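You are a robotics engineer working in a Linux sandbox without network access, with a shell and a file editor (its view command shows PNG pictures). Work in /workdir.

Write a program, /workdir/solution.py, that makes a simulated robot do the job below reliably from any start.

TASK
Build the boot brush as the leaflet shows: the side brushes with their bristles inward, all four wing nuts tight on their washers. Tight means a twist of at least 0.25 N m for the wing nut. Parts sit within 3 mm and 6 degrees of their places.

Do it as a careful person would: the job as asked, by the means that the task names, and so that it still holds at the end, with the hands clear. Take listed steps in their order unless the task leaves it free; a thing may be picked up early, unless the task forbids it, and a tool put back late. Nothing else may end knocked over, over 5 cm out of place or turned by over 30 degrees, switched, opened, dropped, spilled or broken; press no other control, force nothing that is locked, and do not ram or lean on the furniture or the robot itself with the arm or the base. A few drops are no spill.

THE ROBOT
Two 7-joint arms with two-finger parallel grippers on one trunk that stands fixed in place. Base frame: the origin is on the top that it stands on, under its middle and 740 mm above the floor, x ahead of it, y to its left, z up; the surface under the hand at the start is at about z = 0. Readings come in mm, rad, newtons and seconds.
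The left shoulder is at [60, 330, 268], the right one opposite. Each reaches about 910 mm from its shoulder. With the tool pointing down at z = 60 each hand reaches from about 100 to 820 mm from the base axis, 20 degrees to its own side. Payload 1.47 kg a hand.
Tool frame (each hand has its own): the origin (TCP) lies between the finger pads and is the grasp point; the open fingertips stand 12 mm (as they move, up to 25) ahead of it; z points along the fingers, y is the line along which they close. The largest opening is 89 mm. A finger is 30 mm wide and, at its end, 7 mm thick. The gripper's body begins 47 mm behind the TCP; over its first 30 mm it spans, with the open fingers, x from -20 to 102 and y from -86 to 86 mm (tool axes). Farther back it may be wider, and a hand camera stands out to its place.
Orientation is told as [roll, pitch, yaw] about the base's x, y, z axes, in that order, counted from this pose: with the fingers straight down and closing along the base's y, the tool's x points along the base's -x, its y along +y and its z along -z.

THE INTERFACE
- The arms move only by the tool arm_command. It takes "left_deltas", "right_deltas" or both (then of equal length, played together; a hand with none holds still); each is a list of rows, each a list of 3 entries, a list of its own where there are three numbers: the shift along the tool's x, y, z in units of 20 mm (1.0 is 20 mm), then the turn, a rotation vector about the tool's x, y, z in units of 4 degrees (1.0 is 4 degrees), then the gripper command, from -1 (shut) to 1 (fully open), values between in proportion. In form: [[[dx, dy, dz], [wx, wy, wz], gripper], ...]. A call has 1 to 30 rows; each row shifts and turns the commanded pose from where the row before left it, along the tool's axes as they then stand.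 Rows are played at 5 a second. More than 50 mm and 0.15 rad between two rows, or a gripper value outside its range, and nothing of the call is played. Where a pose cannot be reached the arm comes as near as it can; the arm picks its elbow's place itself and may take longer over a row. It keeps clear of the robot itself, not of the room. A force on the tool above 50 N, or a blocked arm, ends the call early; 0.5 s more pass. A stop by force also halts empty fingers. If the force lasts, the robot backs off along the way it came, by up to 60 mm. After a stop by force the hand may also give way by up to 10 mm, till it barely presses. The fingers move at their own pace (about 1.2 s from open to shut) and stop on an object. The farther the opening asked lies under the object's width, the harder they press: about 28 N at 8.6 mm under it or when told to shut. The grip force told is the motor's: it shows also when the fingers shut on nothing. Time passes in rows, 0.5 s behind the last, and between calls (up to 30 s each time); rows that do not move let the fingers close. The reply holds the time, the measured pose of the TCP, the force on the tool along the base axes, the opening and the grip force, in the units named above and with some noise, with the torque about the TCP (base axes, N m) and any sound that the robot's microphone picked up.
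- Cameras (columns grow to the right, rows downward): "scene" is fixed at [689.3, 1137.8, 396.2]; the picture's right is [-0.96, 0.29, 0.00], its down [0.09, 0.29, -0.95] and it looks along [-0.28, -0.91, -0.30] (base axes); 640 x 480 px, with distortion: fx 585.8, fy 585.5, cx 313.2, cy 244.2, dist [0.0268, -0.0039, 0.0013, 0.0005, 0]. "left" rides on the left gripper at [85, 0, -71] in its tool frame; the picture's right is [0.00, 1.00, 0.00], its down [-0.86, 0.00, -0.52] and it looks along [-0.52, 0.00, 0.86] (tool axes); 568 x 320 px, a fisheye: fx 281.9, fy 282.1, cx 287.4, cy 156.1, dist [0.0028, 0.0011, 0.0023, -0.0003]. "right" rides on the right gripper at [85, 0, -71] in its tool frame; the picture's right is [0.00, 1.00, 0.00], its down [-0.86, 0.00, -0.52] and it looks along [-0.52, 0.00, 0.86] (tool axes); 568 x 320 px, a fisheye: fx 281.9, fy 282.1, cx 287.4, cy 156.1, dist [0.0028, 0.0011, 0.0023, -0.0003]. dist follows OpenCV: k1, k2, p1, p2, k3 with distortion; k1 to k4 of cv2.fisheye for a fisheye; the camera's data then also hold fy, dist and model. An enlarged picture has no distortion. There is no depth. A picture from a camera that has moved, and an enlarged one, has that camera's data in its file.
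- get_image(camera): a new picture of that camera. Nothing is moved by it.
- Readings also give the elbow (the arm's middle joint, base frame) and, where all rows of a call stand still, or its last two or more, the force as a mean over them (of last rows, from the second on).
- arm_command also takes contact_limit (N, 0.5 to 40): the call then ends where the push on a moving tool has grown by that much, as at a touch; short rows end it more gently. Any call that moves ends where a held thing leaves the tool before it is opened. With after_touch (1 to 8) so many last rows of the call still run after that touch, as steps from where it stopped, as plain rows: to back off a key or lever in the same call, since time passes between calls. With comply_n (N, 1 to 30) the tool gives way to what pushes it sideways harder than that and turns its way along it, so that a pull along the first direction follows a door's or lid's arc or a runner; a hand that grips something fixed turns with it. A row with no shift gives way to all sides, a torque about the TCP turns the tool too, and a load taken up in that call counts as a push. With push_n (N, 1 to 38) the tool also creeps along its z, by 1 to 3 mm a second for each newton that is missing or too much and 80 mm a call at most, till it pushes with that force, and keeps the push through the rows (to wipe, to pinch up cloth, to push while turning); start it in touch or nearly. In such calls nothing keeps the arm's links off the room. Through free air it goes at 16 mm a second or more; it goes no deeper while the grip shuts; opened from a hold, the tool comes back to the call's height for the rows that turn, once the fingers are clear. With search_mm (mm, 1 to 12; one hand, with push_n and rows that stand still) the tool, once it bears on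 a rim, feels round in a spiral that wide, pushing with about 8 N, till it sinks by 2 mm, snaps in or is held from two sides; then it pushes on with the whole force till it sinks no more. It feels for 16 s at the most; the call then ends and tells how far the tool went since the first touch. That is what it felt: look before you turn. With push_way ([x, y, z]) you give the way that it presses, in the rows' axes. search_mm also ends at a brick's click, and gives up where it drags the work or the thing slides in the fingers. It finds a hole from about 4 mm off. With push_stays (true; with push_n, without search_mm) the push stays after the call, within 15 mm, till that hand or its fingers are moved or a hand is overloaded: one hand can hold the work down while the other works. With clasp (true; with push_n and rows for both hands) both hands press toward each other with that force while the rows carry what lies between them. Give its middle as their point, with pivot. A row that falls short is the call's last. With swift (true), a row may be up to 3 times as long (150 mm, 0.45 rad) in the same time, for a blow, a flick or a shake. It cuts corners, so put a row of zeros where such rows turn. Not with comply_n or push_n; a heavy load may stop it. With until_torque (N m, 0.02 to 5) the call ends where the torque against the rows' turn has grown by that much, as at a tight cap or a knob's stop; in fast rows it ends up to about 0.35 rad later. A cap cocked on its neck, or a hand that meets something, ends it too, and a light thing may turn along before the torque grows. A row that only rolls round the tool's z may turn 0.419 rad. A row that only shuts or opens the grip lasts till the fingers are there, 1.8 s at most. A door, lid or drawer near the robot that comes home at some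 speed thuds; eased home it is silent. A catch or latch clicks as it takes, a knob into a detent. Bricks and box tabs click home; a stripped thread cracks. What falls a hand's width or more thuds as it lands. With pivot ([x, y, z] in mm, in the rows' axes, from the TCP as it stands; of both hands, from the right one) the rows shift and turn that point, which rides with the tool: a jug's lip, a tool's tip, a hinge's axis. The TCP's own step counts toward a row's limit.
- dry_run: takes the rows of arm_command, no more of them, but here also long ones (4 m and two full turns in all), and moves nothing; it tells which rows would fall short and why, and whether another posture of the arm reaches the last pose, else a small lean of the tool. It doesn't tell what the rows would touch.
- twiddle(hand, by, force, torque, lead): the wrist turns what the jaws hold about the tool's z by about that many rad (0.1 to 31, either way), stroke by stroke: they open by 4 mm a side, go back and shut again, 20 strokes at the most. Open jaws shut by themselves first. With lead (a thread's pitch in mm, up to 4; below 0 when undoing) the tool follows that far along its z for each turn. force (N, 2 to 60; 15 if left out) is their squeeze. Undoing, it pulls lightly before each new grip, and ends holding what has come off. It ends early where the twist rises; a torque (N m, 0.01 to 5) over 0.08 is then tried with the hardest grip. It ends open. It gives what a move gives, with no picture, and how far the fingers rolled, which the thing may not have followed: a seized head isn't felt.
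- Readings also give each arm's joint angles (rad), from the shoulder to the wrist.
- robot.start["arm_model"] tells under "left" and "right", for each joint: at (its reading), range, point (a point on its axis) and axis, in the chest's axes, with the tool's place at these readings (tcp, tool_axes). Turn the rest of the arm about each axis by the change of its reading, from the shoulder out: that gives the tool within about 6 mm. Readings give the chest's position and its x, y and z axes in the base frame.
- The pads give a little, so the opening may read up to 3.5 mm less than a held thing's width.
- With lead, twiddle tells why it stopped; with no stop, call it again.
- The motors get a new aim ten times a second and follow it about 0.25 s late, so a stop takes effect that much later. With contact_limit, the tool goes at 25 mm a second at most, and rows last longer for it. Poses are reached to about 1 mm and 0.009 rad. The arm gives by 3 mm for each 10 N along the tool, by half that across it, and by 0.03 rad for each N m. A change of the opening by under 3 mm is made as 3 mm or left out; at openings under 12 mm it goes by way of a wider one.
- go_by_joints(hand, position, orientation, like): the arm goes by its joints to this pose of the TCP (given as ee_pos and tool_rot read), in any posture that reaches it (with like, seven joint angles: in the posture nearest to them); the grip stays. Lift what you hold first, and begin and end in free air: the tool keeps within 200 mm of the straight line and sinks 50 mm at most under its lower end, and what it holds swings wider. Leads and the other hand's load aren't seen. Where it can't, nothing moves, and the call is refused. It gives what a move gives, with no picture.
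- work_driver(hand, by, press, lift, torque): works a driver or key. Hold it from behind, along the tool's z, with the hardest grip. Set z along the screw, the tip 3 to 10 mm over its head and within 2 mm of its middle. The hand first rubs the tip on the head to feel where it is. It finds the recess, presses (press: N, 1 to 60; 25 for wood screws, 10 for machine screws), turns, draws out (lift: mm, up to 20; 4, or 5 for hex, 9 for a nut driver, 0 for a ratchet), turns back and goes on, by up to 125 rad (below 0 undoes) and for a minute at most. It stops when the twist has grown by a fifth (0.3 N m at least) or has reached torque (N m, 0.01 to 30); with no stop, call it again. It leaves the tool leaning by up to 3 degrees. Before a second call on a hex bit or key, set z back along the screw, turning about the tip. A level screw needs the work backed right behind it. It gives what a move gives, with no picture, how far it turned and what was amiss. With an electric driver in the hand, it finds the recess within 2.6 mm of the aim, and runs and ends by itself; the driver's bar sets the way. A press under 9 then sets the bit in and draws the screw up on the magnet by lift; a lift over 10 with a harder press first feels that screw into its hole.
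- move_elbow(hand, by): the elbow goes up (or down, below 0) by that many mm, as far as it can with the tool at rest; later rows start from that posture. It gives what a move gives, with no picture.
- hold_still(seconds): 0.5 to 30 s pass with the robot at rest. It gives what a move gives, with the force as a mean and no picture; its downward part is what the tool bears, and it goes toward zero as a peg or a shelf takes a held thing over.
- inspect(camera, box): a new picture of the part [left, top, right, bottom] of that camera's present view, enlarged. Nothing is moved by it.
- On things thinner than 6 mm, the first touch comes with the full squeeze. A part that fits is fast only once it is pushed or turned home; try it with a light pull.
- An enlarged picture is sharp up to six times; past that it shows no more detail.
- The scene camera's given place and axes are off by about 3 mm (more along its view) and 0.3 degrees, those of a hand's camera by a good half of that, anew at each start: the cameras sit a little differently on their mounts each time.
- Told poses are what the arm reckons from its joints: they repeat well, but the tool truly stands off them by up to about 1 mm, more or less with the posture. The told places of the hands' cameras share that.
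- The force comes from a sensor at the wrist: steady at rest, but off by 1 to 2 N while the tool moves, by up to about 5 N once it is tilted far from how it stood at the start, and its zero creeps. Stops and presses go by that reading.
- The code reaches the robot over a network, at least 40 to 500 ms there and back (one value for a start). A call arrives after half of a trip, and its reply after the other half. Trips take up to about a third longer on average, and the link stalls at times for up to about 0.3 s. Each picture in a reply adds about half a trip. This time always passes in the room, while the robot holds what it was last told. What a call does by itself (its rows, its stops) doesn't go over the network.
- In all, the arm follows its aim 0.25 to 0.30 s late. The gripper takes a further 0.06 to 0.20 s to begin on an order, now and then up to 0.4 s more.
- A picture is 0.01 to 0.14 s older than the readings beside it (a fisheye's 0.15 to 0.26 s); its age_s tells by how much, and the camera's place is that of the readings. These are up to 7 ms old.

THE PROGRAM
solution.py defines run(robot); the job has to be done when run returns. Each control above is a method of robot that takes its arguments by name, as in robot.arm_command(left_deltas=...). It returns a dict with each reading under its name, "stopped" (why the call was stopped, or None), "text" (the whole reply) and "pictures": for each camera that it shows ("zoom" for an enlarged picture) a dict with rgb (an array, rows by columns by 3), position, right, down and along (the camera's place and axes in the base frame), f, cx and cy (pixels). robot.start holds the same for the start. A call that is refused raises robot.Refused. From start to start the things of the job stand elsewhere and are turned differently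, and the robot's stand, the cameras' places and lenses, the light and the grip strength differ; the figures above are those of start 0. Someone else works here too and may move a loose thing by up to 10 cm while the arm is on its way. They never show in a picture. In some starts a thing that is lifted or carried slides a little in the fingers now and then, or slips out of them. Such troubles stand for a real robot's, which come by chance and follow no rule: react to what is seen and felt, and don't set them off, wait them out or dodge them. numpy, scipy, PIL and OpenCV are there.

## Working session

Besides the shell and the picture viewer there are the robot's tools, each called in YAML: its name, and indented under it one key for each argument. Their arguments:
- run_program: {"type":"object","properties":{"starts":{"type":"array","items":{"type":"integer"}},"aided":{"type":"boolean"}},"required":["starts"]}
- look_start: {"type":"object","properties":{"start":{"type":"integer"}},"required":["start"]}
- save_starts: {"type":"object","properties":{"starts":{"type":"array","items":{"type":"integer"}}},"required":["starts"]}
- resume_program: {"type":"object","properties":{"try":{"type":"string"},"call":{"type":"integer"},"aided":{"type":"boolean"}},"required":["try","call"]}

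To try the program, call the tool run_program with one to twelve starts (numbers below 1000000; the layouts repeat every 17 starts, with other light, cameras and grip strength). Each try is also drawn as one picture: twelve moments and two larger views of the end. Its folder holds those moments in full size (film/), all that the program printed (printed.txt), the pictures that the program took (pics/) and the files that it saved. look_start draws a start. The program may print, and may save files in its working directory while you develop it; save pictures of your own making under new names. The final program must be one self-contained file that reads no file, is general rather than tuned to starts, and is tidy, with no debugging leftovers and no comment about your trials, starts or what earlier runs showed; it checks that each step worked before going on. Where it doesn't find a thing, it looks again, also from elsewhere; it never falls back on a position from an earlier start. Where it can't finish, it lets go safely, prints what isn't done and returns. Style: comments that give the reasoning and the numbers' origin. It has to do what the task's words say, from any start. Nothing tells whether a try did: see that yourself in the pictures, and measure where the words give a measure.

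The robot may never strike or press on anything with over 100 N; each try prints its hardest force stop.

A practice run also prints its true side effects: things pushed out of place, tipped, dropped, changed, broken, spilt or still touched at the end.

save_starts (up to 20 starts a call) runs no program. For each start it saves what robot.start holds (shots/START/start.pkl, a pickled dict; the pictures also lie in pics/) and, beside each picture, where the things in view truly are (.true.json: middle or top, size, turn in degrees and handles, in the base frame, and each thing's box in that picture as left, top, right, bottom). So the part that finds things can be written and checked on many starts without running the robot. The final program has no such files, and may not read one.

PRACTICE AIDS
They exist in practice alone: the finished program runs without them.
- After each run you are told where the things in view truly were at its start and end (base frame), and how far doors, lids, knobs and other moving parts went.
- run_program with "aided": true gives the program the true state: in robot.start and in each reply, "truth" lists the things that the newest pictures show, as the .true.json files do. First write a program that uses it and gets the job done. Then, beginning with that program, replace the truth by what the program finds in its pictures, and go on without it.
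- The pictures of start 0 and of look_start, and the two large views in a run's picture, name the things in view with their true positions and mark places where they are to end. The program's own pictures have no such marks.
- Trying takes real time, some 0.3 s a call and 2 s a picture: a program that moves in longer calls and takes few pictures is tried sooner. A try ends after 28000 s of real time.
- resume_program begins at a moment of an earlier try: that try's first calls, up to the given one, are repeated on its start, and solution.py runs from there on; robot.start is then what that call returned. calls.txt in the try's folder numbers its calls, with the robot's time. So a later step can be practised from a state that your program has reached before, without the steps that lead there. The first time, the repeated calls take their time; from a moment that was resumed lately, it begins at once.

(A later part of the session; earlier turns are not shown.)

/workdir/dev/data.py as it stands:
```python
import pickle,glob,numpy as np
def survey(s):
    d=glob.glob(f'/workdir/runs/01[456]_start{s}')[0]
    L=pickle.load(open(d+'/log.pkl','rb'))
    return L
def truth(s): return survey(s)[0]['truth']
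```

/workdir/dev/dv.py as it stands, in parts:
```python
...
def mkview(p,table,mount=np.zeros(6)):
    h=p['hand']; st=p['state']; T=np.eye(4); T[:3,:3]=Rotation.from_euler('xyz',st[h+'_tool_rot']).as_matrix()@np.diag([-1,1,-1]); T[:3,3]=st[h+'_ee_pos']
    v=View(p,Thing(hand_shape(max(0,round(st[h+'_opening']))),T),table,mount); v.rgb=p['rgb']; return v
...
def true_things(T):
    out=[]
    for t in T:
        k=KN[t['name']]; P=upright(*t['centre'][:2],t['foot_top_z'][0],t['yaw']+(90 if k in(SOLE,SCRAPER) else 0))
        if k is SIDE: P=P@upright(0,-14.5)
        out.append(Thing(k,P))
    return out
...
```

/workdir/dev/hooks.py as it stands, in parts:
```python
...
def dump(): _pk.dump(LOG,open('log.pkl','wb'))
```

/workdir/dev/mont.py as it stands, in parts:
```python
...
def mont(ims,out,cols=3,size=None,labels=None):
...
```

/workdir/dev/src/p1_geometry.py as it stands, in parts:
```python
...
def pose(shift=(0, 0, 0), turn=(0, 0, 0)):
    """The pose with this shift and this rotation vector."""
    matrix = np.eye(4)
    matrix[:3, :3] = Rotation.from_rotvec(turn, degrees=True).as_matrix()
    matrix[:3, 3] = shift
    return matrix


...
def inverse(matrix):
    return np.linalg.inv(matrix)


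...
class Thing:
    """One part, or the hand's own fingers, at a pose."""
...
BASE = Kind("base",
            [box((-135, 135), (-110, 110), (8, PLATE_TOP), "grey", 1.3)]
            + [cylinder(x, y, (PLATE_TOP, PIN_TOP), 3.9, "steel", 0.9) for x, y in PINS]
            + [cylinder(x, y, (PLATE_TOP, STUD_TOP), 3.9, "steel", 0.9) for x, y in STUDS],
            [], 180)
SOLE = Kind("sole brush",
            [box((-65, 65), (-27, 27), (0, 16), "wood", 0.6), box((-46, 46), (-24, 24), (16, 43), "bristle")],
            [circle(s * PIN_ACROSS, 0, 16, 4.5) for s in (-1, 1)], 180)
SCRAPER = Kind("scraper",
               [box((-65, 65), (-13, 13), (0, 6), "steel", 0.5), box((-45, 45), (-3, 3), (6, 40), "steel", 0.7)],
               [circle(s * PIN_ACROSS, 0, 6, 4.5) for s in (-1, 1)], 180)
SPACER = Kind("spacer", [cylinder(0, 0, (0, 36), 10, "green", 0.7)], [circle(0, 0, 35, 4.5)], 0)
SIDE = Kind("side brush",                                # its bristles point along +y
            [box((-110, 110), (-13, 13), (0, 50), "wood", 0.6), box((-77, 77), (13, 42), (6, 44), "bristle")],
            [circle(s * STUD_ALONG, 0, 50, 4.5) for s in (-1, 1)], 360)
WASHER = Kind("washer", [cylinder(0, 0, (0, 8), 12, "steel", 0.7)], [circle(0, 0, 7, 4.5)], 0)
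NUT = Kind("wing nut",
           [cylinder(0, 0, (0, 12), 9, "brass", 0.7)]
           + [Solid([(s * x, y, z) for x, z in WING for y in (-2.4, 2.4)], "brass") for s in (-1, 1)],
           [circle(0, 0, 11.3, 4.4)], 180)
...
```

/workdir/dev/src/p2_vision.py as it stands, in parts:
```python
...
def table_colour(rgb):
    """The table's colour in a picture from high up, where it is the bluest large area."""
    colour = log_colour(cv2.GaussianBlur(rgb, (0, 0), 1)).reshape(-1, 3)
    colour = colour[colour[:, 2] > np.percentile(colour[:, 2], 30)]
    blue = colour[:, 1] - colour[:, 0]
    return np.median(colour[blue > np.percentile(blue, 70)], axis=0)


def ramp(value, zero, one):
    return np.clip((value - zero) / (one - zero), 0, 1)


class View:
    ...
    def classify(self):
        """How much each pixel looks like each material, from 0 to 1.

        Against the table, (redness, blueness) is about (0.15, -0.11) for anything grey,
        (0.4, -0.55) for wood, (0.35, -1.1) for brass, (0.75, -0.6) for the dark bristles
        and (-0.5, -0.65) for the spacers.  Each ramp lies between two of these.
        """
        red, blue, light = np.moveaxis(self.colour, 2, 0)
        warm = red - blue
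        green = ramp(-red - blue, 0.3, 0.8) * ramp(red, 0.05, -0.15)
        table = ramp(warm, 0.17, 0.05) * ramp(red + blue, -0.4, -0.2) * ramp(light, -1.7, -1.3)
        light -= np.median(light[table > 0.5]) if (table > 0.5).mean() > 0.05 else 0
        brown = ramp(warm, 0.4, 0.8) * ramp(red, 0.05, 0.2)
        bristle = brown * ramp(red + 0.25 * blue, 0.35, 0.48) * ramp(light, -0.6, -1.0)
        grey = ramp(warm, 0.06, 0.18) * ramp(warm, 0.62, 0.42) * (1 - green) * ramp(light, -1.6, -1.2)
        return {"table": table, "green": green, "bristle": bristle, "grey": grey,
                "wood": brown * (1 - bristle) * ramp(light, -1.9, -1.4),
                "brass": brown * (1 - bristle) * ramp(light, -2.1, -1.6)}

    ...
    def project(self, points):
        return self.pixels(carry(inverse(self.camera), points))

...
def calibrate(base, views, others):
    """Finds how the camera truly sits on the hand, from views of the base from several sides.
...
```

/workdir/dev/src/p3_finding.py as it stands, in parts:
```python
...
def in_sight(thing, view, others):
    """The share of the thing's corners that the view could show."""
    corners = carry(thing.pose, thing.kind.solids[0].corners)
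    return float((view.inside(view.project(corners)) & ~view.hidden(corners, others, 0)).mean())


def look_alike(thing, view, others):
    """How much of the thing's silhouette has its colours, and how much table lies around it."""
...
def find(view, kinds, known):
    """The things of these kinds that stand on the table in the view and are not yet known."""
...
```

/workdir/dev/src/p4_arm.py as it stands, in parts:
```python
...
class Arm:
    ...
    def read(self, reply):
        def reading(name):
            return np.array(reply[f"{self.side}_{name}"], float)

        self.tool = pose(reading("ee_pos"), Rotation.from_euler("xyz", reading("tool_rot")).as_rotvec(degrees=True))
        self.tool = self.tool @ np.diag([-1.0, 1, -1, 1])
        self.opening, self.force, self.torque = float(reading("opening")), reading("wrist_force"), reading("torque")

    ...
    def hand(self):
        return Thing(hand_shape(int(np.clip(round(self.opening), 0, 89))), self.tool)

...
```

View /workdir/start0/pics/000_scene.png

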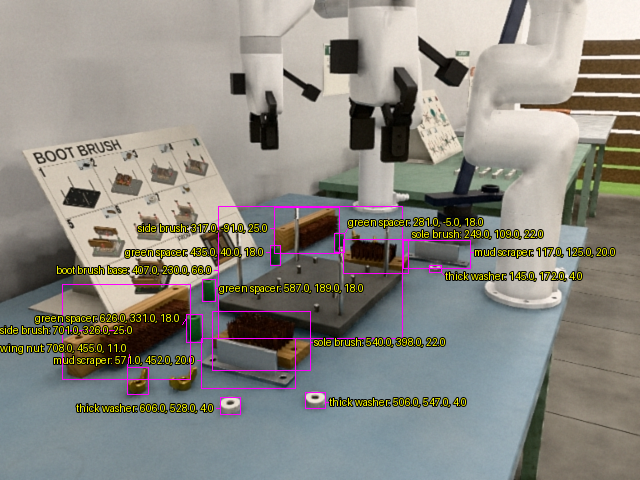

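```bash
cd /workdir; cat dev/mont.py; cat > /tmp/a.py <<'E'
exec(open('/workdir/dev/dv.py').read())
L=survey(3)
print([ (i,p.get('hand'),p.get('tag')) for i,p in enumerate(L)][:5], L[2].keys())
for t in truth(3): print(t)
mont([L[i]['rgb'] for i in (2,4,6,12,14,16)],'/tmp/m.png',3,480)
E
python3 /tmp/a.py
```

```text
import sys,pickle,numpy as np,cv2
def mont(ims,out,cols=3,size=None,labels=None):
    if size: ims=[cv2.resize(i,None,fx=size/max(i.shape[:2]),fy=size/max(i.shape[:2]),interpolation=cv2.INTER_AREA) for i in ims]
    h=max(i.shape[0] for i in ims); w=max(i.shape[1] for i in ims); cols=min(cols,len(ims))
    W=np.zeros((h*((len(ims)+cols-1)//cols),w*cols,3),np.uint8)
    for k,i in enumerate(ims):
        if i.ndim==2: i=np.dstack([i]*3)
        i=np.ascontiguousarray(np.clip(i,0,255).astype(np.uint8))
        if labels is not None: cv2.putText(i,str(labels[k]),(3,14),0,.5,(255,255,0),1)
        W[h*(k//cols):h*(k//cols)+i.shape[0],w*(k%cols):w*(k%cols)+i.shape[1]]=i
    cv2.imwrite(out,W[...,::-1])
if __name__=='__main__':
    L=pickle.load(open(sys.argv[1]+'/log.pkl','rb')); idx=eval(sys.argv[2]) if len(sys.argv)>2 else range(len(L))
    mont([L[i]['rgb'] for i in idx],'/tmp/m.png',int(sys.argv[3]) if len(sys.argv)>3 else 3,int(sys.argv[4]) if len(sys.argv)>4 else None,[f"{i} {L[i]['tag']}" for i in idx])
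[(0, 'scene', 'scene'), (1, 'left', 's raw'), (2, 'left', 's'), (3, 'left', 's raw'), (4, 'left', 's')] dict_keys(['position', 'right', 'down', 'along', 'f', 'cx', 'cy', 'age_s', 'rgb', 'tag', 'hand', 'state', 'truth'])
{'name': 'boot brush base', 'centre': [407.0, 230.0, 66.0], 'size': [270.0, 220.0, 131.0], 'yaw': -135.0, 'tilt': 0, 'foot_top_z': [0.0, 131.0]}
{'name': 'sole brush', 'centre': [501.0, 408.0, 22.0], 'size': [54.0, 130.0, 43.0], 'yaw': -141.0, 'tilt': 0, 'foot_top_z': [0.0, 43.0]}
{'name': 'mud scraper', 'centre': [528.0, 499.0, 20.0], 'size': [26.0, 130.0, 40.0], 'yaw': -124.0, 'tilt': 0, 'foot_top_z': [0.0, 40.0]}
{'name': 'side brush', 'centre': [690.0, 314.0, 25.0], 'size': [220.0, 55.0, 50.0], 'yaw': 45.0, 'tilt': 0, 'foot_top_z': [0.0, 50.0]}
{'name': 'sole brush', 'centre': [240.0, 109.0, 22.0], 'size': [54.0, 130.0, 43.0], 'yaw': -142.0, 'tilt': 0, 'foot_top_z': [0.0, 43.0]}
{'name': 'mud scraper', 'centre': [187.0, 48.0, 20.0], 'size': [26.0, 130.0, 40.0], 'yaw': -135.0, 'tilt': 0, 'foot_top_z': [0.0, 40.0]}
{'name': 'side brush', 'centre': [288.0, -78.0, 25.0], 'size': [220.0, 55.0, 50.0], 'yaw': 46.0, 'tilt': 0, 'foot_top_z': [0.0, 50.0]}
{'name': 'green spacer', 'centre': [588.0, 333.0, 18.0], 'size': [20.0, 19.0, 36.0], 'yaw': -137.0, 'tilt': 0, 'foot_top_z': [0.0, 36.0]}
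{'name': 'thick washer', 'centre': [489.0, 597.0, 4.0], 'size': [24.0, 23.0, 8.0], 'yaw': -131.0, 'tilt': 0, 'foot_top_z': [0.0, 8.0]}
{'name': 'green spacer', 'centre': [609.0, 366.0, 18.0], 'size': [20.0, 19.0, 36.0], 'yaw': -136.0, 'tilt': 0, 'foot_top_z': [0.0, 36.0]}
{'name': 'thick washer', 'centre': [571.0, 545.0, 4.0], 'size': [24.0, 23.0, 8.0], 'yaw': -130.0, 'tilt': 0, 'foot_top_z': [0.0, 8.0]}
{'name': 'green spacer', 'centre': [338.0, 59.0, 18.0], 'size': [20.0, 19.0, 36.0], 'yaw': -147.0, 'tilt': 0, 'foot_top_z': [0.0, 36.0]}
{'name': 'thick washer', 'centre': [124.0, 184.0, 4.0], 'size': [24.0, 23.0, 8.0], 'yaw': -138.0, 'tilt': 0, 'foot_top_z': [0.0, 8.0]}
{'name': 'green spacer', 'centre': [413.0, 34.0, 18.0], 'size': [20.0, 19.0, 36.0], 'yaw': -132.0, 'tilt': 0, 'foot_top_z': [0.0, 36.0]}
{'name': 'thick washer', 'centre': [97.0, 17.0, 4.0], 'size': [24.0, 23.0, 8.0], 'yaw': -130.0, 'tilt': 0, 'foot_top_z': [0.0, 8.0]}
{'name': 'wing nut', 'centre': [601.0, 432.0, 11.0], 'size': [40.0, 18.0, 22.0], 'yaw': -142.0, 'tilt': 0, 'foot_top_z': [0.0, 22.0]}
```

View /tmp/m.png

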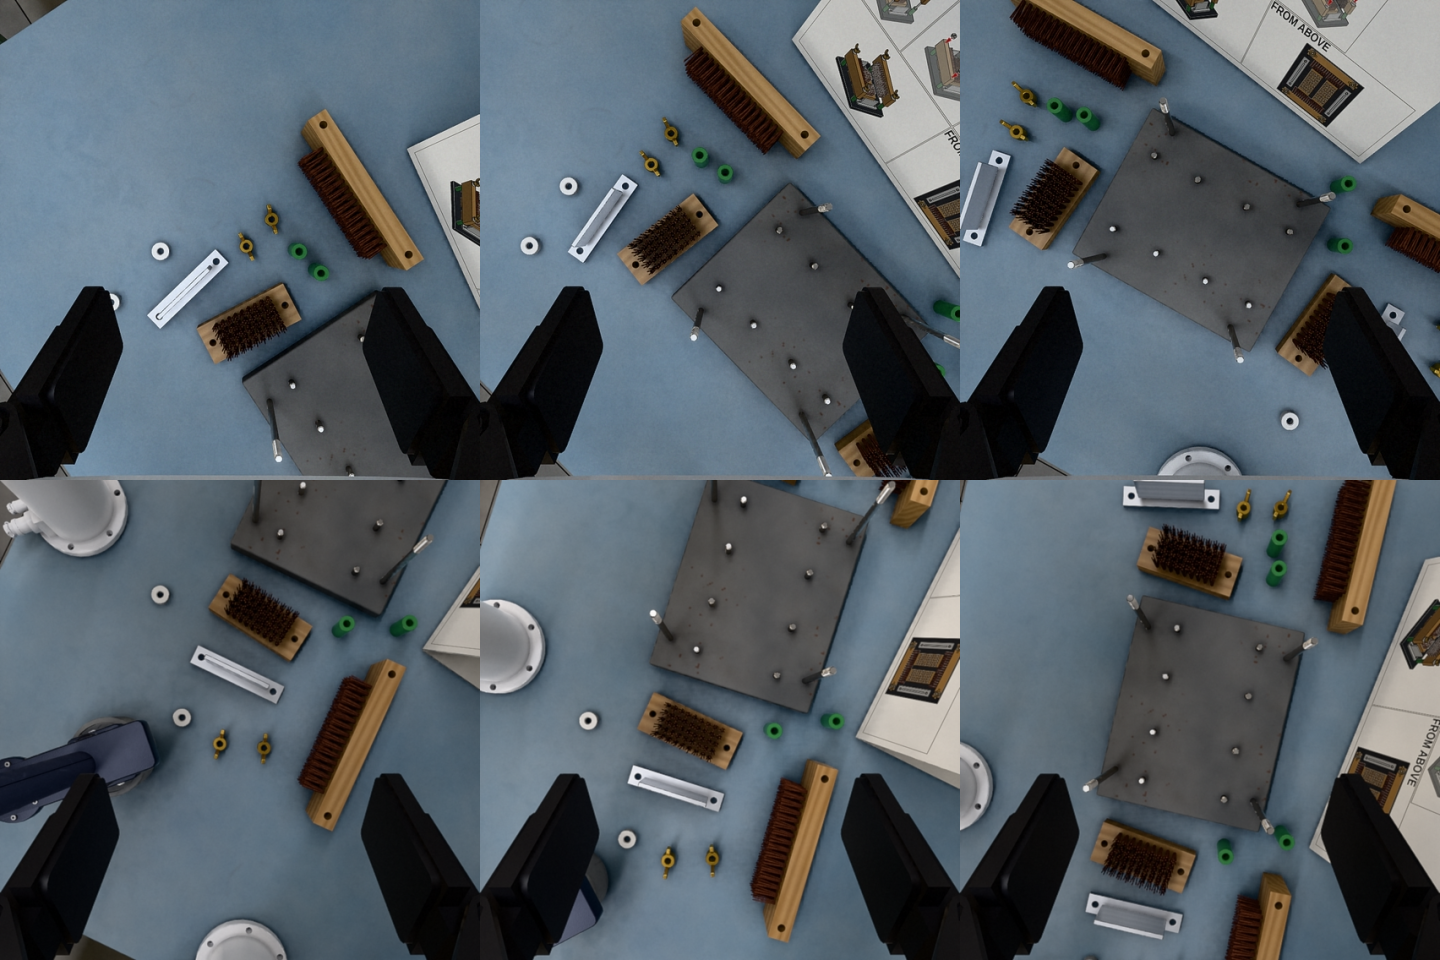

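```bash
cd /workdir; cat > /tmp/a.py <<'E'
exec(open('/workdir/dev/dv.py').read())
out={}
for s in range(17):
    L=survey(s); T=true_things(truth(s)); m={}
    for h,first,idx in(('left',6,(6,7,8,9,10)),('right',16,(16,17,18,19,20))):
        tab=table_colour(L[first]['rgb']); V=[mkview(L[i],tab) for i in idx]
        b=find(V[0],[BASE],[])[0]
        mount,base,share=calibrate(b,V,[])
        m[h]=(tab,mount,base.pose)
    out[s]=m; print(s,m['left'][1],m['right'][1],(inverse(m['left'][2])@m['right'][2])[:2,3])
pickle.dump(out,open('dev/cal.pkl','wb'))
E
time python3 /tmp/a.py
cat > /tmp/b.py <<'E'
exec(open('/workdir/dev/dv.py').read())
C=pickle.load(open('dev/cal.pkl','rb'))
rows=[]
for s in range(17):
    L=survey(s); T=true_things(truth(s))
    for h,idx in(('left',(2,4,6,7,8,9,10)),('right',(12,14,16,17,18,19,20))):
        tab,mount,bp=C[s][h]
        for i in idx:
            v=mkview(L[i],tab,mount); B=Thing(BASE,bp)
            F=find(v,[SIDE,SOLE,SCRAPER,SPACER,NUT,WASHER],[B])
            for f in F:
                d=min([np.linalg.norm(t.pose[:2,3]-f.pose[:2,3]) for t in T if t.kind is f.kind])
                o=[B]+[g for g in F if g is not f]
                own,ar=look_alike(f,v,o)
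                rows.append((s,i,f.kind.name,d,f.score,own,ar,in_sight(f,v,o),*f.pose[:2,3]))
pickle.dump(rows,open('/tmp/rows.pkl','wb'))
for k in ('side brush','sole brush','mud scraper','scraper','spacer','washer','wing nut'):
    R=[r for r in rows if r[2]==k]
    if not R: continue
    A=np.array([r[3:8] for r in R]); good=(A[:,0]<5)|(k=='wing nut')
    print(k,len(R),good.sum())
    print(' good pct',np.percentile(A[good],[0,2,10,50,98],axis=0).T)
    for r in R:
        if r[3]>=5 and k!='wing nut': print('   ',r[:2],np.array(r[3:]))
E
time python3 /tmp/b.py
```

```text
0 [-0.28  1.4  -3.18 -0.06 -0.09  0.1 ] [-2.86 -1.15 -0.98  0.05 -0.11 -0.21] [-0.92  0.21]
1 [ 0.55  0.43  5.92 -0.17  0.11 -0.02] [-0.92 -1.17 -2.91 -0.09 -0.02 -0.18] [-0.4   0.76]
2 [-0.31 -0.31  0.57  0.05  0.18  0.03] [-3.21 -1.05 -2.75 -0.02  0.09 -0.14] [-0.87  0.26]
3 [-1.    0.59 -1.52  0.11  0.03 -0.28] [-1.69 -3.12 -1.26  0.1   0.09 -0.24] [0.69 0.9 ]
4 [-0.94  0.37  0.35 -0.15 -0.09  0.12] [-1.3   1.69 -3.89 -0.09  0.03 -0.2 ] [-0.14 -0.5 ]
5 [-1.47  1.79  0.72  0.05  0.05 -0.08] [-1.9  -2.68 -0.61  0.13  0.09 -0.43] [-0.51 -0.21]
6 [ 0.77  0.25 -1.94  0.33  0.14  0.01] [-2.26 -0.11 -3.28  0.01  0.04 -0.08] [-0.16 -0.11]
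7 [-1.24 -0.72 -2.23  0.14  0.12  0.05] [ 0.43 -2.05 -2.53  0.12 -0.16 -0.22] [0.05 0.  ]
8 [-1.1   1.65 -0.36  0.11 -0.   -0.19] [-0.91 -0.4   0.59  0.03  0.08 -0.68] [0.65 0.1 ]
9 [ 0.99  0.46 -0.5   0.05  0.22 -0.02] [-1.55 -1.06 -0.27 -0.01  0.07 -0.19] [0.24 1.03]
10 [ 0.78 -1.56  2.27 -0.14 -0.23 -0.07] [ 0.64  0.09  0.03  0.18 -0.01 -0.03] [ 0.14 -0.16]
11 [0.18 2.09 3.76 0.18 0.04 0.01] [-2.99  0.11 -3.88  0.12  0.19 -0.23] [0.71 0.31]
12 [-1.04  0.75  1.54  0.15 -0.14  0.14] [-1.16 -0.92 -0.52 -0.02  0.12 -0.09] [1.48 0.27]
13 [ 0.09  1.36  1.38  0.07  0.05 -0.27] [-1.14 -1.66 -0.99  0.09 -0.09 -0.18] [ 0.02 -0.09]
14 [-0.63  0.67  1.26  0.09 -0.08 -0.18] [-0.95 -0.16 -2.18  0.07 -0.04 -0.08] [-0.12  0.15]
15 [-0.73  0.01 -2.04  0.01  0.2  -0.05] [-0.83 -1.14 -0.99  0.19  0.16 -0.11] [0.02 0.18]
16 [ 0.55 -0.87  2.2   0.14 -0.02  0.36] [-2.48 -0.02 -1.4  -0.01  0.07 -0.19] [0.07 0.92]
side brush 146 143
 good pct [[0.14 0.28 0.51 1.32 3.72]
 [0.83 0.88 0.9  0.93 0.95]
 [0.87 0.89 0.9  0.93 0.95]
 [0.63 0.69 0.79 0.96 1.  ]
 [0.5  0.5  0.5  0.75 1.  ]]
    (3, 10) [ 12.43   0.68   0.9    0.98   0.5  310.23 -84.17]
    (11, 8) [ 30.06   0.66   0.89   0.58   0.62 624.51 187.09]
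    (12, 8) [  5.02   0.9    0.9    0.67   1.   695.29 303.03]
sole brush 340 339
 good pct [[0.04 0.14 0.38 1.01 2.69]
 [0.78 0.79 0.82 0.85 0.95]
 [0.78 0.79 0.82 0.85 0.95]
 [0.66 0.69 0.87 0.99 1.  ]
 [0.5  0.5  0.62 1.   1.  ]]
    (8, 18) [  5.06   0.86   0.86   0.87   0.75 501.69 427.05]
scraper 208 181
 good pct [[0.11 0.23 0.48 1.41 4.48]
 [0.55 0.59 0.66 0.88 0.99]
 [0.   0.6  0.66 0.88 0.99]
 [0.84 0.87 0.92 1.   1.  ]
 [0.25 0.25 0.5  1.   1.  ]]
    (0, 12) [403.49   0.59   0.77   0.87   0.75 498.27  -7.06]
    (0, 18) [362.5    0.61   0.86   0.61   0.5  590.57  90.03]
    (0, 19) [  5.58   0.96   0.96   0.99   0.5  113.16 120.94]
    (1, 10) [380.99   0.72   1.     0.74   0.46 569.75  54.25]
    (2, 19) [375.25   0.94   1.     0.91   0.5  526.08   0.52]
    (2, 20) [334.35   0.69   0.82   1.     0.62 793.75 213.88]
    (3, 6) [ 13.14   0.41   0.     1.     0.38 535.79 509.58]
    (5, 20) [329.98   0.85   0.92   0.99   0.75 782.97 197.8 ]
    (7, 7) [  9.54   0.52   0.01   0.96   0.88 151.83  73.71]
    (8, 16) [  5.3    0.77   0.71   1.     0.75 568.05 468.21]
    (8, 16) [377.08   0.73   0.99   0.71   0.75 223.31 613.63]
    (8, 16) [  9.97   0.62   0.     1.     0.62 573.11 472.08]
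    (8, 17) [  5.22   0.74   0.74   0.99   0.5  568.1  468.15]
    (8, 20) [  9.08   0.92   0.92   0.98   0.75 560.25 460.61]
    (9, 6) [208.52   0.56   0.78   0.75   1.    95.63 323.3 ]
    (9, 20) [284.1    0.7    0.8    0.91   0.54 688.68 178.29]
    (9, 20) [276.91   0.59   0.14   0.94   0.5  687.43 185.53]
    (11, 6) [230.1    0.61   0.86   0.59   0.75  85.25 321.93]
    (11, 19) [389.43   0.89   0.92   0.5    0.5  518.81 -12.57]
    (11, 19) [  8.14   0.73   0.83   0.79   0.75 150.51 106.78]
    (11, 20) [355.82   0.91   0.97   0.99   0.38 781.25 192.2 ]
    (12, 16) [390.78   0.72   0.99   0.85   0.5  236.49 623.8 ]
    (13, 20) [330.06   0.66   0.77   1.     0.75 759.47 194.04]
    (14, 7) [  7.85   0.44   0.     0.99   0.88 172.9   70.03]
    (15, 16) [381.49   0.72   0.98   0.75   0.58 236.76 621.33]
    (15, 17) [ 10.14   0.64   0.     1.     0.54 582.43 448.62]
    (16, 7) [  9.92   0.55   0.     0.98   0.88 174.29  59.89]
spacer 586 582
 good pct [[0.04 0.18 0.44 1.03 2.95]
 [0.76 0.83 0.86 0.91 0.96]
 [0.76 0.83 0.86 0.91 0.96]
 [0.75 0.93 0.99 1.   1.  ]
 [0.46 0.54 0.78 1.   1.  ]]
    (2, 7) [  7.09   0.58   0.72   0.98   0.75 628.7  349.33]
    (2, 19) [  6.8    0.54   0.69   0.99   0.74 628.39 349.31]
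    (4, 17) [  5.2    0.56   0.72   1.     0.7  260.61  -2.26]
    (15, 19) [  9.11   0.54   0.68   0.99   0.75 636.71 345.66]
washer 328 279
 good pct [[0.05 0.22 0.55 1.43 4.05]
 [0.58 0.79 0.88 0.94 0.99]
 [0.6  0.79 0.88 0.94 0.99]
 [0.75 0.85 0.9  1.   1.  ]
 [0.47 0.58 0.88 1.   1.  ]]
    (0, 6) [  7.86   0.52   0.56   1.     0.66 505.22 539.18]
    (0, 8) [422.68   0.57   0.67   0.4    0.78 548.95  47.58]
    (0, 18) [415.76   0.44   0.61   0.86   0.45 537.29  34.29]
    (1, 12) [157.29   0.43   0.58   0.79   1.    10.19 -43.91]
    (1, 16) [  7.29   0.61   0.64   0.93   0.72 104.27 108.96]
    (1, 18) [329.02   0.63   0.69   0.84   0.88  63.23 441.07]
    (2, 14) [ 7.67  0.59  0.63  0.92  0.84 62.33 87.73]
    (2, 18) [ 67.01   0.68   0.68   0.48   1.   526.15 503.17]
    (3, 6) [121.44   0.45   0.63   0.71   0.8  217.83   4.91]
    (3, 7) [  6.17   0.48   0.55   1.     0.55 100.72  21.92]
    (3, 8) [ 69.6    0.74   0.74   1.     1.   482.86 527.67]
    (3, 8) [428.82   0.61   0.63   0.43   0.88 532.1   52.33]
    (3, 16) [350.47   0.58   0.78   0.88   0.77 446.51  -8.8 ]
    (3, 18) [ 64.43   0.83   0.83   0.9    1.   482.7  532.88]
    (3, 18) [261.6    0.63   0.65   0.54   0.71  64.18 438.67]
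    (4, 6) [138.18   0.87   0.87   0.87   0.8  225.33  27.73]
    (4, 8) [138.4    0.68   0.82   0.74   0.62 225.75  28.45]
    (4, 18) [  5.04   0.97   0.97   0.9    1.   576.03 584.93]
    (5, 6) [110.42   0.89   0.89   0.96   0.8  225.73  26.71]
    (5, 7) [  6.39   0.58   0.64   0.96   0.57 102.91 129.43]
    (5, 12) [131.68   0.59   0.62   0.5    1.   -15.4   30.39]
    (5, 16) [  8.23   0.54   0.59   0.91   0.8  102.49 120.87]
    (6, 17) [ 92.93   0.88   0.88   0.85   0.91 193.77  51.34]
    (6, 18) [ 49.1    0.61   0.7    0.48   1.   505.02 516.33]
    (7, 7) [ 5.9   0.63  0.67  0.98  0.44 84.86 86.73]
    (7, 10) [11.87  0.55  0.59  0.95  0.82 67.82 82.02]
    (8, 6) [165.65   0.85   0.85   0.91   1.   221.4   11.77]
    (8, 18) [  6.46   0.95   0.95   0.99   1.   609.59 336.26]
    (8, 20) [  8.23   0.93   0.93   0.92   1.   590.03 567.92]
    (9, 18) [  6.75   0.77   0.77   1.     0.51 512.34 512.72]
    (9, 19) [  6.4    0.5    0.57   1.     0.61 507.88 502.16]
    (10, 6) [ 65.14   0.86   0.86   0.87   0.95  99.16 137.71]
    (10, 12) [190.94   0.44   0.59   0.83   1.    14.79 -40.87]
    (10, 16) [  7.82   0.55   0.64   0.99   0.81 479.44 541.61]
    (10, 17) [ 59.31   0.49   0.57   0.98   0.63 181.76  58.  ]
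    (10, 20) [134.79   0.83   0.83   0.91   0.5  616.26 404.63]
    (11, 10) [ 79.44   0.82   0.82   0.81   1.   180.1   59.97]
    (11, 12) [137.9    0.52   0.61   0.79   1.    -2.52 -44.5 ]
    (12, 16) [  6.32   0.59   0.63   0.99   0.68 490.52 548.72]
    (12, 18) [ 73.94   0.62   0.69   0.96   0.5  552.26 495.72]
    (13, 6) [157.14   0.5    0.58   0.85   0.72 228.87  36.02]
    (13, 16) [385.51   0.76   0.88   0.95   0.59 428.3  -80.95]
    (13, 18) [ 59.74   0.75   0.84   0.81   1.   525.48 498.54]
    (13, 19) [  5.6    0.63   0.69   0.87   0.62  71.24 163.96]
    (14, 6) [ 67.27   0.84   0.84   0.99   0.55 218.74  39.62]
    (15, 6) [109.24   0.54   0.75   0.55   1.   222.45  19.63]
    (15, 18) [ 49.33   0.87   0.87   1.     0.62 542.84 484.54]
    (16, 8) [ 64.04   0.72   0.72   0.94   1.   492.49 537.39]
    (16, 17) [ 88.94   0.88   0.88   0.85   1.   221.93  33.52]
wing nut 294 294
 good pct [[  0.25   0.7    1.32 148.46 749.34]
 [  0.39   0.56   0.7    0.8    0.88]
 [  0.56   0.68   0.75   0.81   0.94]
 [  0.43   0.57   0.9    1.     1.  ]
 [  0.54   0.65   0.85   1.     1.  ]]
real	0m30.177s
user	0m50.962s
sys	0m0.504s

real	1m45.553s
user	1m45.640s
sys	0m0.448s
```

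```bash
cd /workdir; cat > /tmp/b.py <<'E'
exec(open('/workdir/dev/dv.py').read())
C=pickle.load(open('dev/cal.pkl','rb'))
ims=[];lab=[]
for s in range(17):
    L=survey(s); T=true_things(truth(s))
    for h,idx in(('left',(2,4)),('right',(12,14))):
        tab,mount,bp=C[s][h]
        for i in idx:
            v=mkview(L[i],tab,mount)
            for t in T:
                if t.kind is SCRAPER and in_sight(t,v,[])>0.9:
                    c=v.project(t.middle).round().astype(int); r=110
                    pad=lambda a:np.pad(a,((r,r),(r,r))+((0,0),)*(a.ndim-2))[c[1]:c[1]+2*r,c[0]:c[0]+2*r]
                    own,ar=look_alike(t,v,[o for o in T if o is not t])
                    if own<0.8:
                        ims+= [pad(v.rgb),pad(v.classes['grey']*255)]; lab+=[f'{s} {i} {own:.2f}','']
print(len(ims),v.size)
mont(ims[:48],'/tmp/m.png',8,200,lab)
E
python3 /tmp/b.py
```

```text
14 [568 568]
```

View /tmp/m.png

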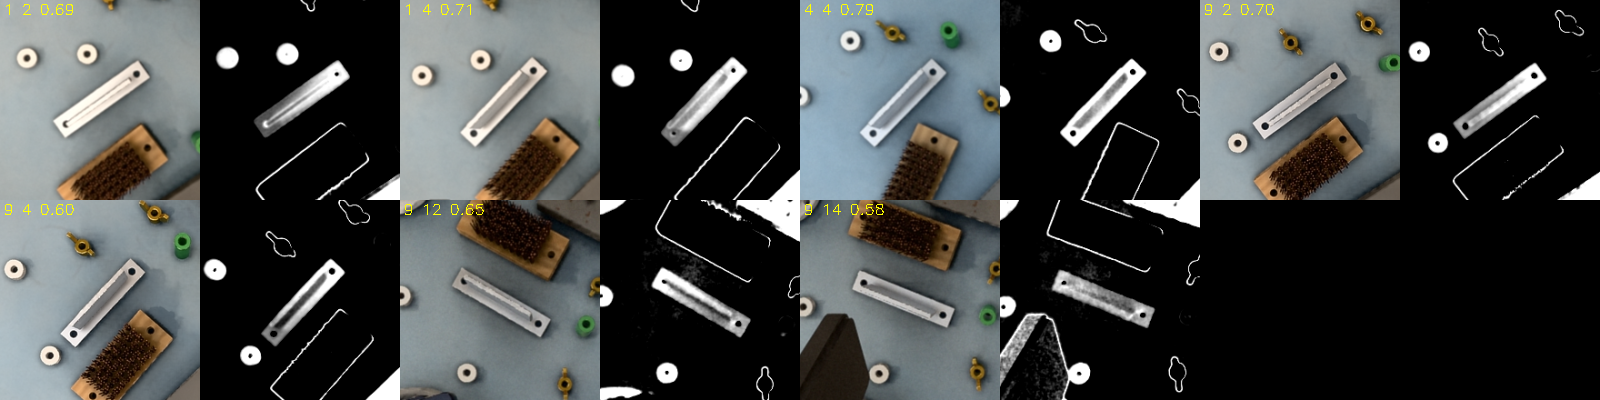

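```bash
cd /workdir; python3 - <<'E'
import re
p='dev/src/p2_vision.py'; s=open(p).read()
old=s[s.index('        light -= np.median(light[table > 0.5])'):s.index('        return {"table": table')]
new='''        usual, bright = np.percentile(light[table > 0.5], (50, 85)) if (table > 0.5).mean() > 0.1 else (0.0, 0.3)
        shiny = ramp(light - bright, 0.1, 0.25)           # steel may mirror the table's blue, but is lighter
        light, table = light - usual, table * (1 - shiny)
        brown = ramp(warm, 0.4, 0.8) * ramp(red, 0.05, 0.2)
        bristle = brown * ramp(red + 0.25 * blue, 0.35, 0.48) * ramp(light, -0.6, -1.0)
        grey = np.maximum(ramp(warm, 0.06, 0.18), shiny) * ramp(warm, 0.62, 0.42) * (1 - green) * ramp(light, -1.6, -1.2)
'''
s=s.replace(old,new); open(p,'w').write(s)
E
cat > /tmp/b.py <<'E'
exec(open('/workdir/dev/dv.py').read())
C=pickle.load(open('dev/cal.pkl','rb'))
ims=[];lab=[]
for s,i in((1,2),(9,4),(9,14),(0,4),(5,12),(8,16),(11,14),(13,2),(15,4)):
    L=survey(s); h=L[i]['hand']; tab,mount,bp=C[s][h]; v=mkview(L[i],tab,mount)
    ims+=[v.rgb,np.dstack([v.classes['grey'],v.classes['green'],v.classes['table']])*255]; lab+=[f'{s} {i}','']
mont(ims,'/tmp/m.png',6,300,lab)
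E
python3 /tmp/b.py
```

```text
(no output)
```

View /tmp/m.png

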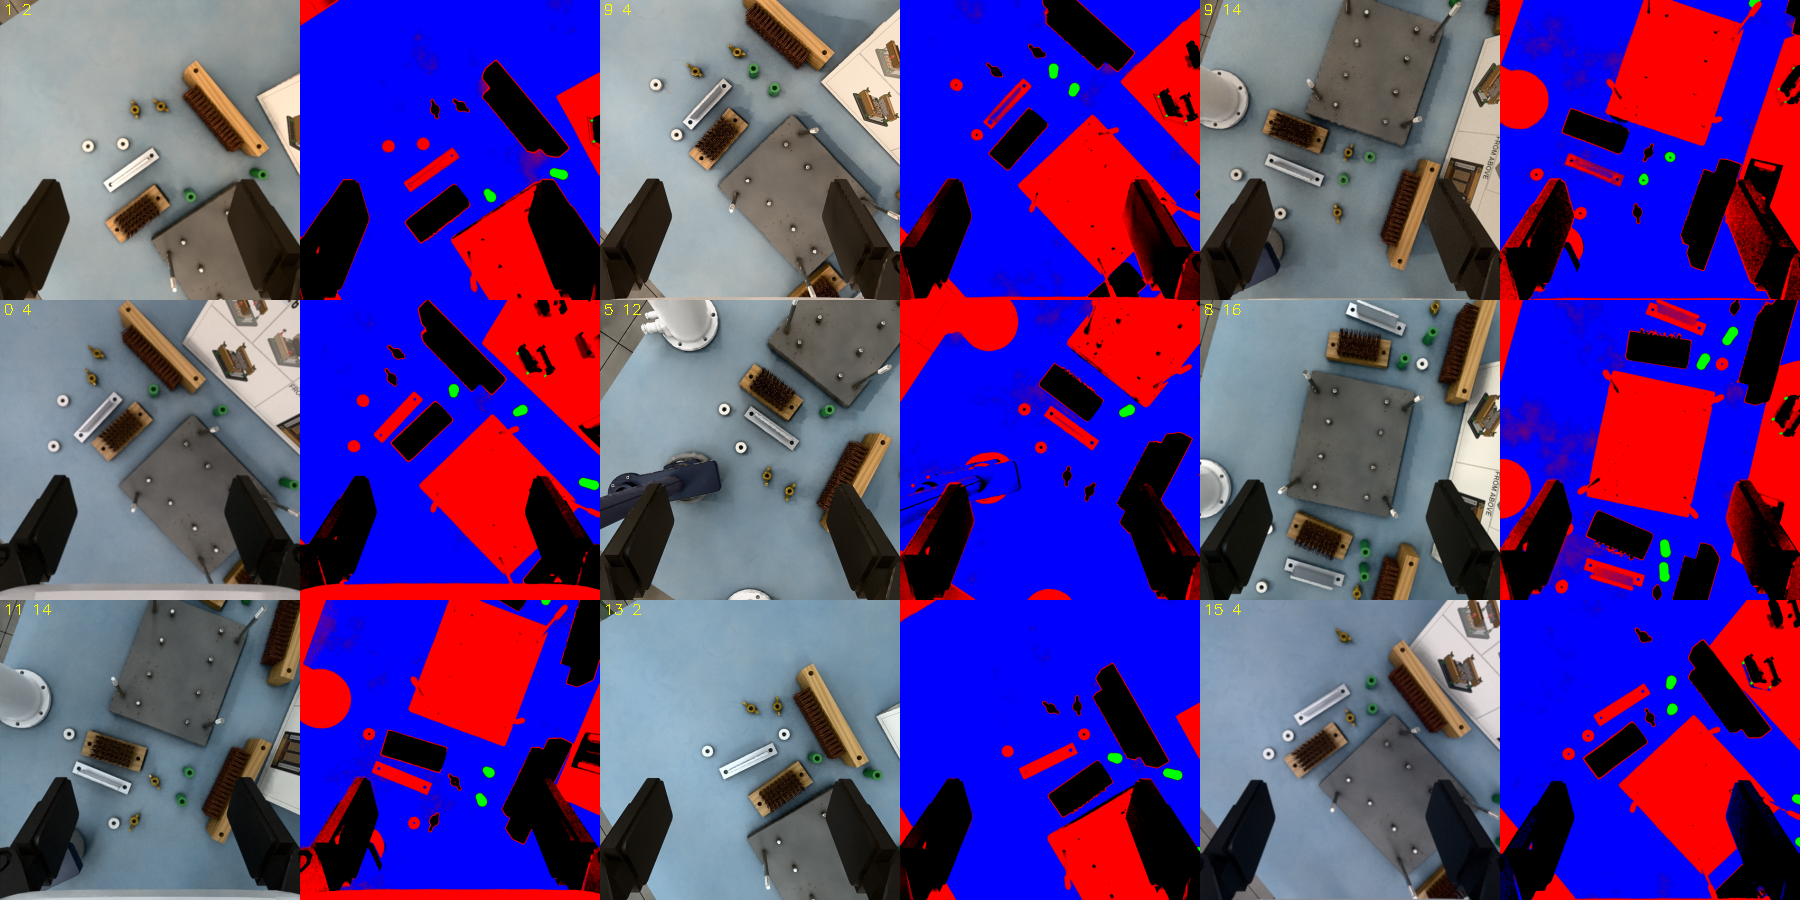

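```bash
cd /workdir; cat > /tmp/b.py <<'E'
exec(open('/workdir/dev/dv.py').read())
for s in range(0,17,2):
    L=survey(s)
    for i in (1,11):
        p=L[i]; v=mkview(p,np.zeros(3)); c=inverse(v.hand.pose)@v.told
        print(s,p['hand'],c[:3,3],c[:3,2],p['rgb'].shape,round(p['f'],1),round(p['cx'],1),round(p['cy'],1))
E
python3 /tmp/b.py; cat runs/008_start0/calls.txt | head -50; ls runs/008_start0; cat runs/008_start0/printed.txt | head -40
```

```text
0 left [ 84.99   0.41 -71.9 ] [-0.52 -0.    0.86] (320, 568, 3) 281.9 287.4 156.1
0 right [ 83.32   1.92 -71.49] [-0.52  0.    0.86] (320, 568, 3) 281.9 287.4 156.1
2 left [ 84.91   0.38 -71.43] [-0.52  0.    0.86] (320, 568, 3) 281.9 287.4 156.1
2 right [ 83.25   1.45 -71.23] [-0.52 -0.    0.86] (320, 568, 3) 281.9 287.4 156.1
4 left [ 84.86   0.26 -71.77] [-0.52 -0.    0.86] (320, 568, 3) 281.9 287.4 156.1
4 right [ 84.78   1.77 -70.87] [-0.52 -0.    0.86] (320, 568, 3) 281.9 287.4 156.1
6 left [ 85.02   0.36 -71.62] [-0.52  0.    0.86] (320, 568, 3) 281.9 287.4 156.1
6 right [ 83.67   1.49 -71.45] [-0.52  0.    0.86] (320, 568, 3) 281.9 287.4 156.1
8 left [ 85.08   0.37 -71.84] [-0.52 -0.    0.86] (320, 568, 3) 281.9 287.4 156.1
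8 right [ 83.73   1.55 -71.52] [-0.52 -0.    0.86] (320, 568, 3) 281.9 287.4 156.1
10 left [ 85.14   0.33 -71.97] [-0.52  0.    0.86] (320, 568, 3) 281.9 287.4 156.1
10 right [ 83.4    1.73 -71.37] [-0.52  0.    0.85] (320, 568, 3) 281.9 287.4 156.1
12 left [ 84.95   0.45 -71.6 ] [-0.52 -0.    0.86] (320, 568, 3) 281.9 287.4 156.1
12 right [ 83.89   1.59 -70.96] [-0.52 -0.    0.86] (320, 568, 3) 281.9 287.4 156.1
14 left [ 84.98   0.54 -71.82] [-0.52  0.    0.86] (320, 568, 3) 281.9 287.4 156.1
14 right [ 83.44   1.85 -71.2 ] [-0.52  0.    0.86] (320, 568, 3) 281.9 287.4 156.1
16 left [ 85.06   0.26 -71.51] [-0.52 -0.    0.86] (320, 568, 3) 281.9 287.4 156.1
16 right [ 83.63   1.75 -71.47] [-0.52 -0.    0.86] (320, 568, 3) 281.9 287.4 156.1
1 3.2 s arm_command
2 4.5 s arm_command
3 4.6 s get_image
4 6.8 s arm_command
5 8.4 s arm_command
6 8.6 s get_image
7 9.8 s arm_command
8 10.0 s inspect
9 13.0 s arm_command
10 14.9 s arm_command
11 17.0 s arm_command
12 17.2 s inspect
13 18.9 s arm_command
14 20.6 s arm_command
15 22.5 s arm_command
16 22.6 s inspect
17 22.9 s inspect
18 25.6 s arm_command
19 26.7 s arm_command
20 26.9 s inspect
21 28.1 s arm_command
22 29.8 s arm_command
23 29.9 s inspect
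24 30.2 s get_image
25 31.7 s arm_command
26 31.9 s get_image
27 33.5 s arm_command
28 35.6 s arm_command
29 37.4 s arm_command
30 37.5 s get_image
31 38.7 s arm_command
32 38.9 s inspect
33 41.9 s arm_command
34 43.4 s arm_command
35 45.5 s arm_command
36 45.6 s inspect
37 47.3 s arm_command
38 49.1 s arm_command
39 50.8 s arm_command
40 51.0 s inspect
41 51.2 s inspect
42 54.0 s arm_command
43 55.1 s arm_command
44 55.3 s inspect
45 56.6 s arm_command
46 58.3 s arm_command
47 58.5 s inspect
48 58.7 s get_image
49 60.3 s arm_command
50 60.5 s get_image
calls.txt
film
film.png
log.pkl
pics
printed.txt
solution.py
===== sole brush
at 13.0 [540.1, 397.6, 25.0] [ 0.1  -0.4  -0.34] rot [  0.   0. -46.] F [-0.1, -0.2, 0.1] T [0.03, 0.0, 0.0] op 70.0 0.1 []
grip 14.9 [540.2, 397.4, 25.2] [ 0.2  -0.6  -0.14] rot [  0.   0. -46.] F [-0.3, -0.3, 0.4] T [0.05, 0.09, 0.03] op 54.0 27.0 []
lift 17.0 [539.9, 397.7, 84.8] [-0.1  -0.3  -0.54] rot [  0.   0. -46.] F [-0.1, 0.0, -1.2] T [0.01, 0.0, 0.01] op 54.0 26.9 []
over 22.5 [432.4, 255.0, 64.4] [-0.06 -0.46  0.06] rot [  0.1   0.  -45.1] F [-0.2, 0.0, -1.0] T [-0.01, -0.03, 0.02] op 54.0 27.5 []
ins 24.3 25.6 [432.4, 255.1, 49.6] [-0.06 -0.36  0.26] rot [  0.   0. -45.] F [0.0, 0.0, -1.0] T [-0.03, 0.02, 0.01] op 54.0 27.9 []
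ins 22.2 26.7 [432.7, 255.0, 47.5] [ 0.24 -0.46  1.16] rot [  0.1   0.  -45.1] F [-0.8, 0.2, 1.3] T [0.08, 0.06, 0.05] op 54.0 27.2 []
open 28.1 [432.4, 254.9, 46.1] [-0.06 -0.56 -0.24] rot [  0.1   0.  -45. ] F [-0.1, -0.1, 0.2] T [0.0, -0.01, 0.02] op 60.4 0.1 []
{'name': 'sole brush', 'centre': [432.0, 255.0, 44.0], 'size': [54.0, 130.0, 43.0], 'yaw': -135.0, 'tilt': 0, 'foot_top_z': [22.0, 65.0]}
===== mud scraper
at 41.9 [571.1, 450.9, 42.4] [ 0.1  -1.1  -0.47] rot [ -0.1  20.  -42.1] F [0.0, 0.2, 0.8] T [-0.07, -0.02, 0.03] op 22.4 0.0 []
grip 43.4 [571.4, 452.0, 42.5] [ 0.4   0.   -0.37] rot [  0.   20.  -42.1] F [0.1, 0.6, 0.7] T [-0.06, -0.02, 0.03] op 6.0 27.1 []
lift 45.5 [571.6, 451.5, 102.3] [ 0.6  -0.5  -0.57] rot [  0.   20.  -42.1] F [0.0, 0.3, -0.4] T [-0.08, -0.01, 0.02] op 6.0 27.4 []
over 50.8 [478.1, 299.9, 81.8] [ 0.39 -0.81 -0.07] rot [ -0.1  19.7 -45.1] F [0.0, 0.4, -0.3] T [-0.09, -0.01, 0.03] op 6.0 26.9 []
ins 23.9 54.0 [478.4, 300.5, 66.8] [ 0.69 -0.21 -0.07] rot [ -0.1  19.8 -45.1] F [0.0, 0.3, -0.3] T [-0.08, -0.02, 0.01] op 6.0 27.4 []
ins 21.8 55.1 [478.7, 300.3, 64.7] [ 0.99 -0.41  0.83] rot [  0.   19.9 -45. ] F [0.2, 0.0, 2.4] T [0.05, 0.09, 0.02] op 6.0 27.3 []
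open 56.6 [478.2, 300.4, 63.5] [ 0.49 -0.31 -0.37] rot [  0.   19.9 -45. ] F [0.1, 0.3, 0.9] T [-0.07, -0.01, 0.01] op 12.0 0.1 []
{'name': 'mud scraper', 'centre': [478.0, 300.0, 42.0], 'size': [26.0, 130.0, 40.0], 'yaw': -135.0, 'tilt': 0, 'foot_top_z': [22.0, 62.0]}
===== green spacer
STOP stopped in row 7 (left hand): the force on the tool changed by as much as was asked; the commanded pose now li
at 71.4 [626.3, 330.3, 55.9] [ 0.3 -0.7 -0. ] rot [   0.     0.2 -134.9] F [0.0, 0.0, 0.2] T [0.01, 0.01, 0.0] op 36.0 0.0 []
grip 72.9 [626.3, 330.3, 55.9] [ 0.3 -0.7 -0. ] rot [   0.     0.2 -135. ] F [-0.2, -0.1, 0.0] T [0.0, -0.02, 0.0] op 20.0 28.2 []
lift 75.0 [626.0, 330.9, 109.0] [ 0.  -0.1 -0.3] rot [   0.     0.2 -135. ] F [-0.1, 0.0, -0.1] T [0.0, -0.02, 0.01] op 20.0 27.2 []
over 80.2 [409.3, 361.3, 184.7] [ 0.18 -0.93 -0.6 ] rot [   0.1    0.2 -135. ] F [-0.3, 0.0, -0.1] T [-0.03, -0.01, 0.01] op 20.0 27.8 []
ins 121.1 83.3 [409.6, 361.6, 170.4] [ 0.48 -0.63  0.1 ] rot [   0.1    0.2 -135. ] F [0.0, 0.1, -0.1] T [-0.02, 0.0, 0.0] op 20.0 28.0 []
ins 105.6 86.0 [409.0, 361.1, 154.9] [-0.12 -1.13 -0.4 ] rot [   0.     0.2 -135. ] F [-0.1, 0.0, -0.2] T [0.0, -0.02, 0.02] op 20.0 27.9 []
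ins 90.5 88.7 [408.8, 361.5, 139.8] [-0.32 -0.73 -0.5 ] rot [   0.     0.2 -135. ] F [-0.1, 0.0, -0.1] T [-0.01, -0.01, 0.01] op 20.0 27.9 []
ins 75.6 91.4 [408.9, 361.5, 124.9] [-0.22 -0.73 -0.4 ] rot [   0.     0.1 -135. ] F [-2.0, -1.7, 0.7] T [-0.03, 0.04, 0.01] op 20.0 28.1 []
ins 61.3 94.1 [408.6, 361.2, 110.6] [-0.52 -1.03  0.3 ] rot [   0.     0.1 -135. ] F [-2.6, -0.6, 0.9] T [0.0, 0.05, 0.03] op 20.0 27.4 []
ins 45.2 96.8 [408.7, 361.5, 94.5] [-0.42 -0.73 -0.8 ] rot [  -0.1    0.  -135. ] F [-3.7, -1.2, 1.0] T [-0.02, 0.08, 0.02] op 20.0 28.6 []
open 98.3 [409.5, 361.5, 94.9] [ 0.38 -0.73 -0.4 ] rot [  -0.1    0.  -135. ] F [-0.1, -0.2, 0.0] T [0.03, -0.02, 0.01] op 25.6 0.0 []
{'name': 'green spacer', 'centre': [409.0, 362.0, 40.0], 'size': [20.0, 19.0, 36.0], 'yaw': -173.0, 'tilt': 0, 'foot_top_z': [22.0, 58.0]}
===== green spacer
at 111.9 [281.4, -5.3, 48.9] [ 0.4 -0.3 -0.4] rot [  -0.1   -0.1 -135.1] F [-0.1, -0.2, 0.1] T [0.03, -0.02, 0.01] op 35.6 0.1 []
grip 113.4 [281.3, -5.2, 48.8] [ 0.3 -0.2 -0.5] rot [  -0.1   -0.1 -135.1] F [-0.1, -0.2, 0.0] T [0.0, -0.01, 0.01] op 20.0 28.1 []
lift 115.5 [281.4, -5.9, 108.7] [ 0.4 -0.9 -0.6] rot [   0.1   -0.1 -135. ] F [0.0, -0.2, -0.3] T [0.02, 0.01, 0.01] op 20.0 28.3 []
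over 120.4 [275.3, 227.5, 185.0] [ 0.53 -0.38 -0.3 ] rot [   0.1    0.  -135.1] F [0.0, -0.2, -0.1] T [0.02, -0.01, 0.0] op 20.0 27.9 []
ins 121.0 123.5 [275.6, 228.0, 170.3] [0.83 0.12 0.  ] rot [   0.1    0.  -135. ] F [0.0, -0.2, -0.1] T [0.03, 0.0, 0.01] op 20.0 27.7 []
ins 105.6 126.2 [274.8, 227.7, 154.9] [ 0.03 -0.18 -0.4 ] rot [   0.1    0.  -135. ] F [0.0, -0.1, -0.2] T [-0.01, 0.02, 0.0] op 20.0 27.9 []
ins 90.6 128.9 [275.4, 227.6, 139.9] [ 0.63 -0.28 -0.4 ] rot [   0.1    0.  -135. ] F [0.0, -0.2, -0.1] T [0.02, 0.01, 0.0] op 20.0 28.5 []
```

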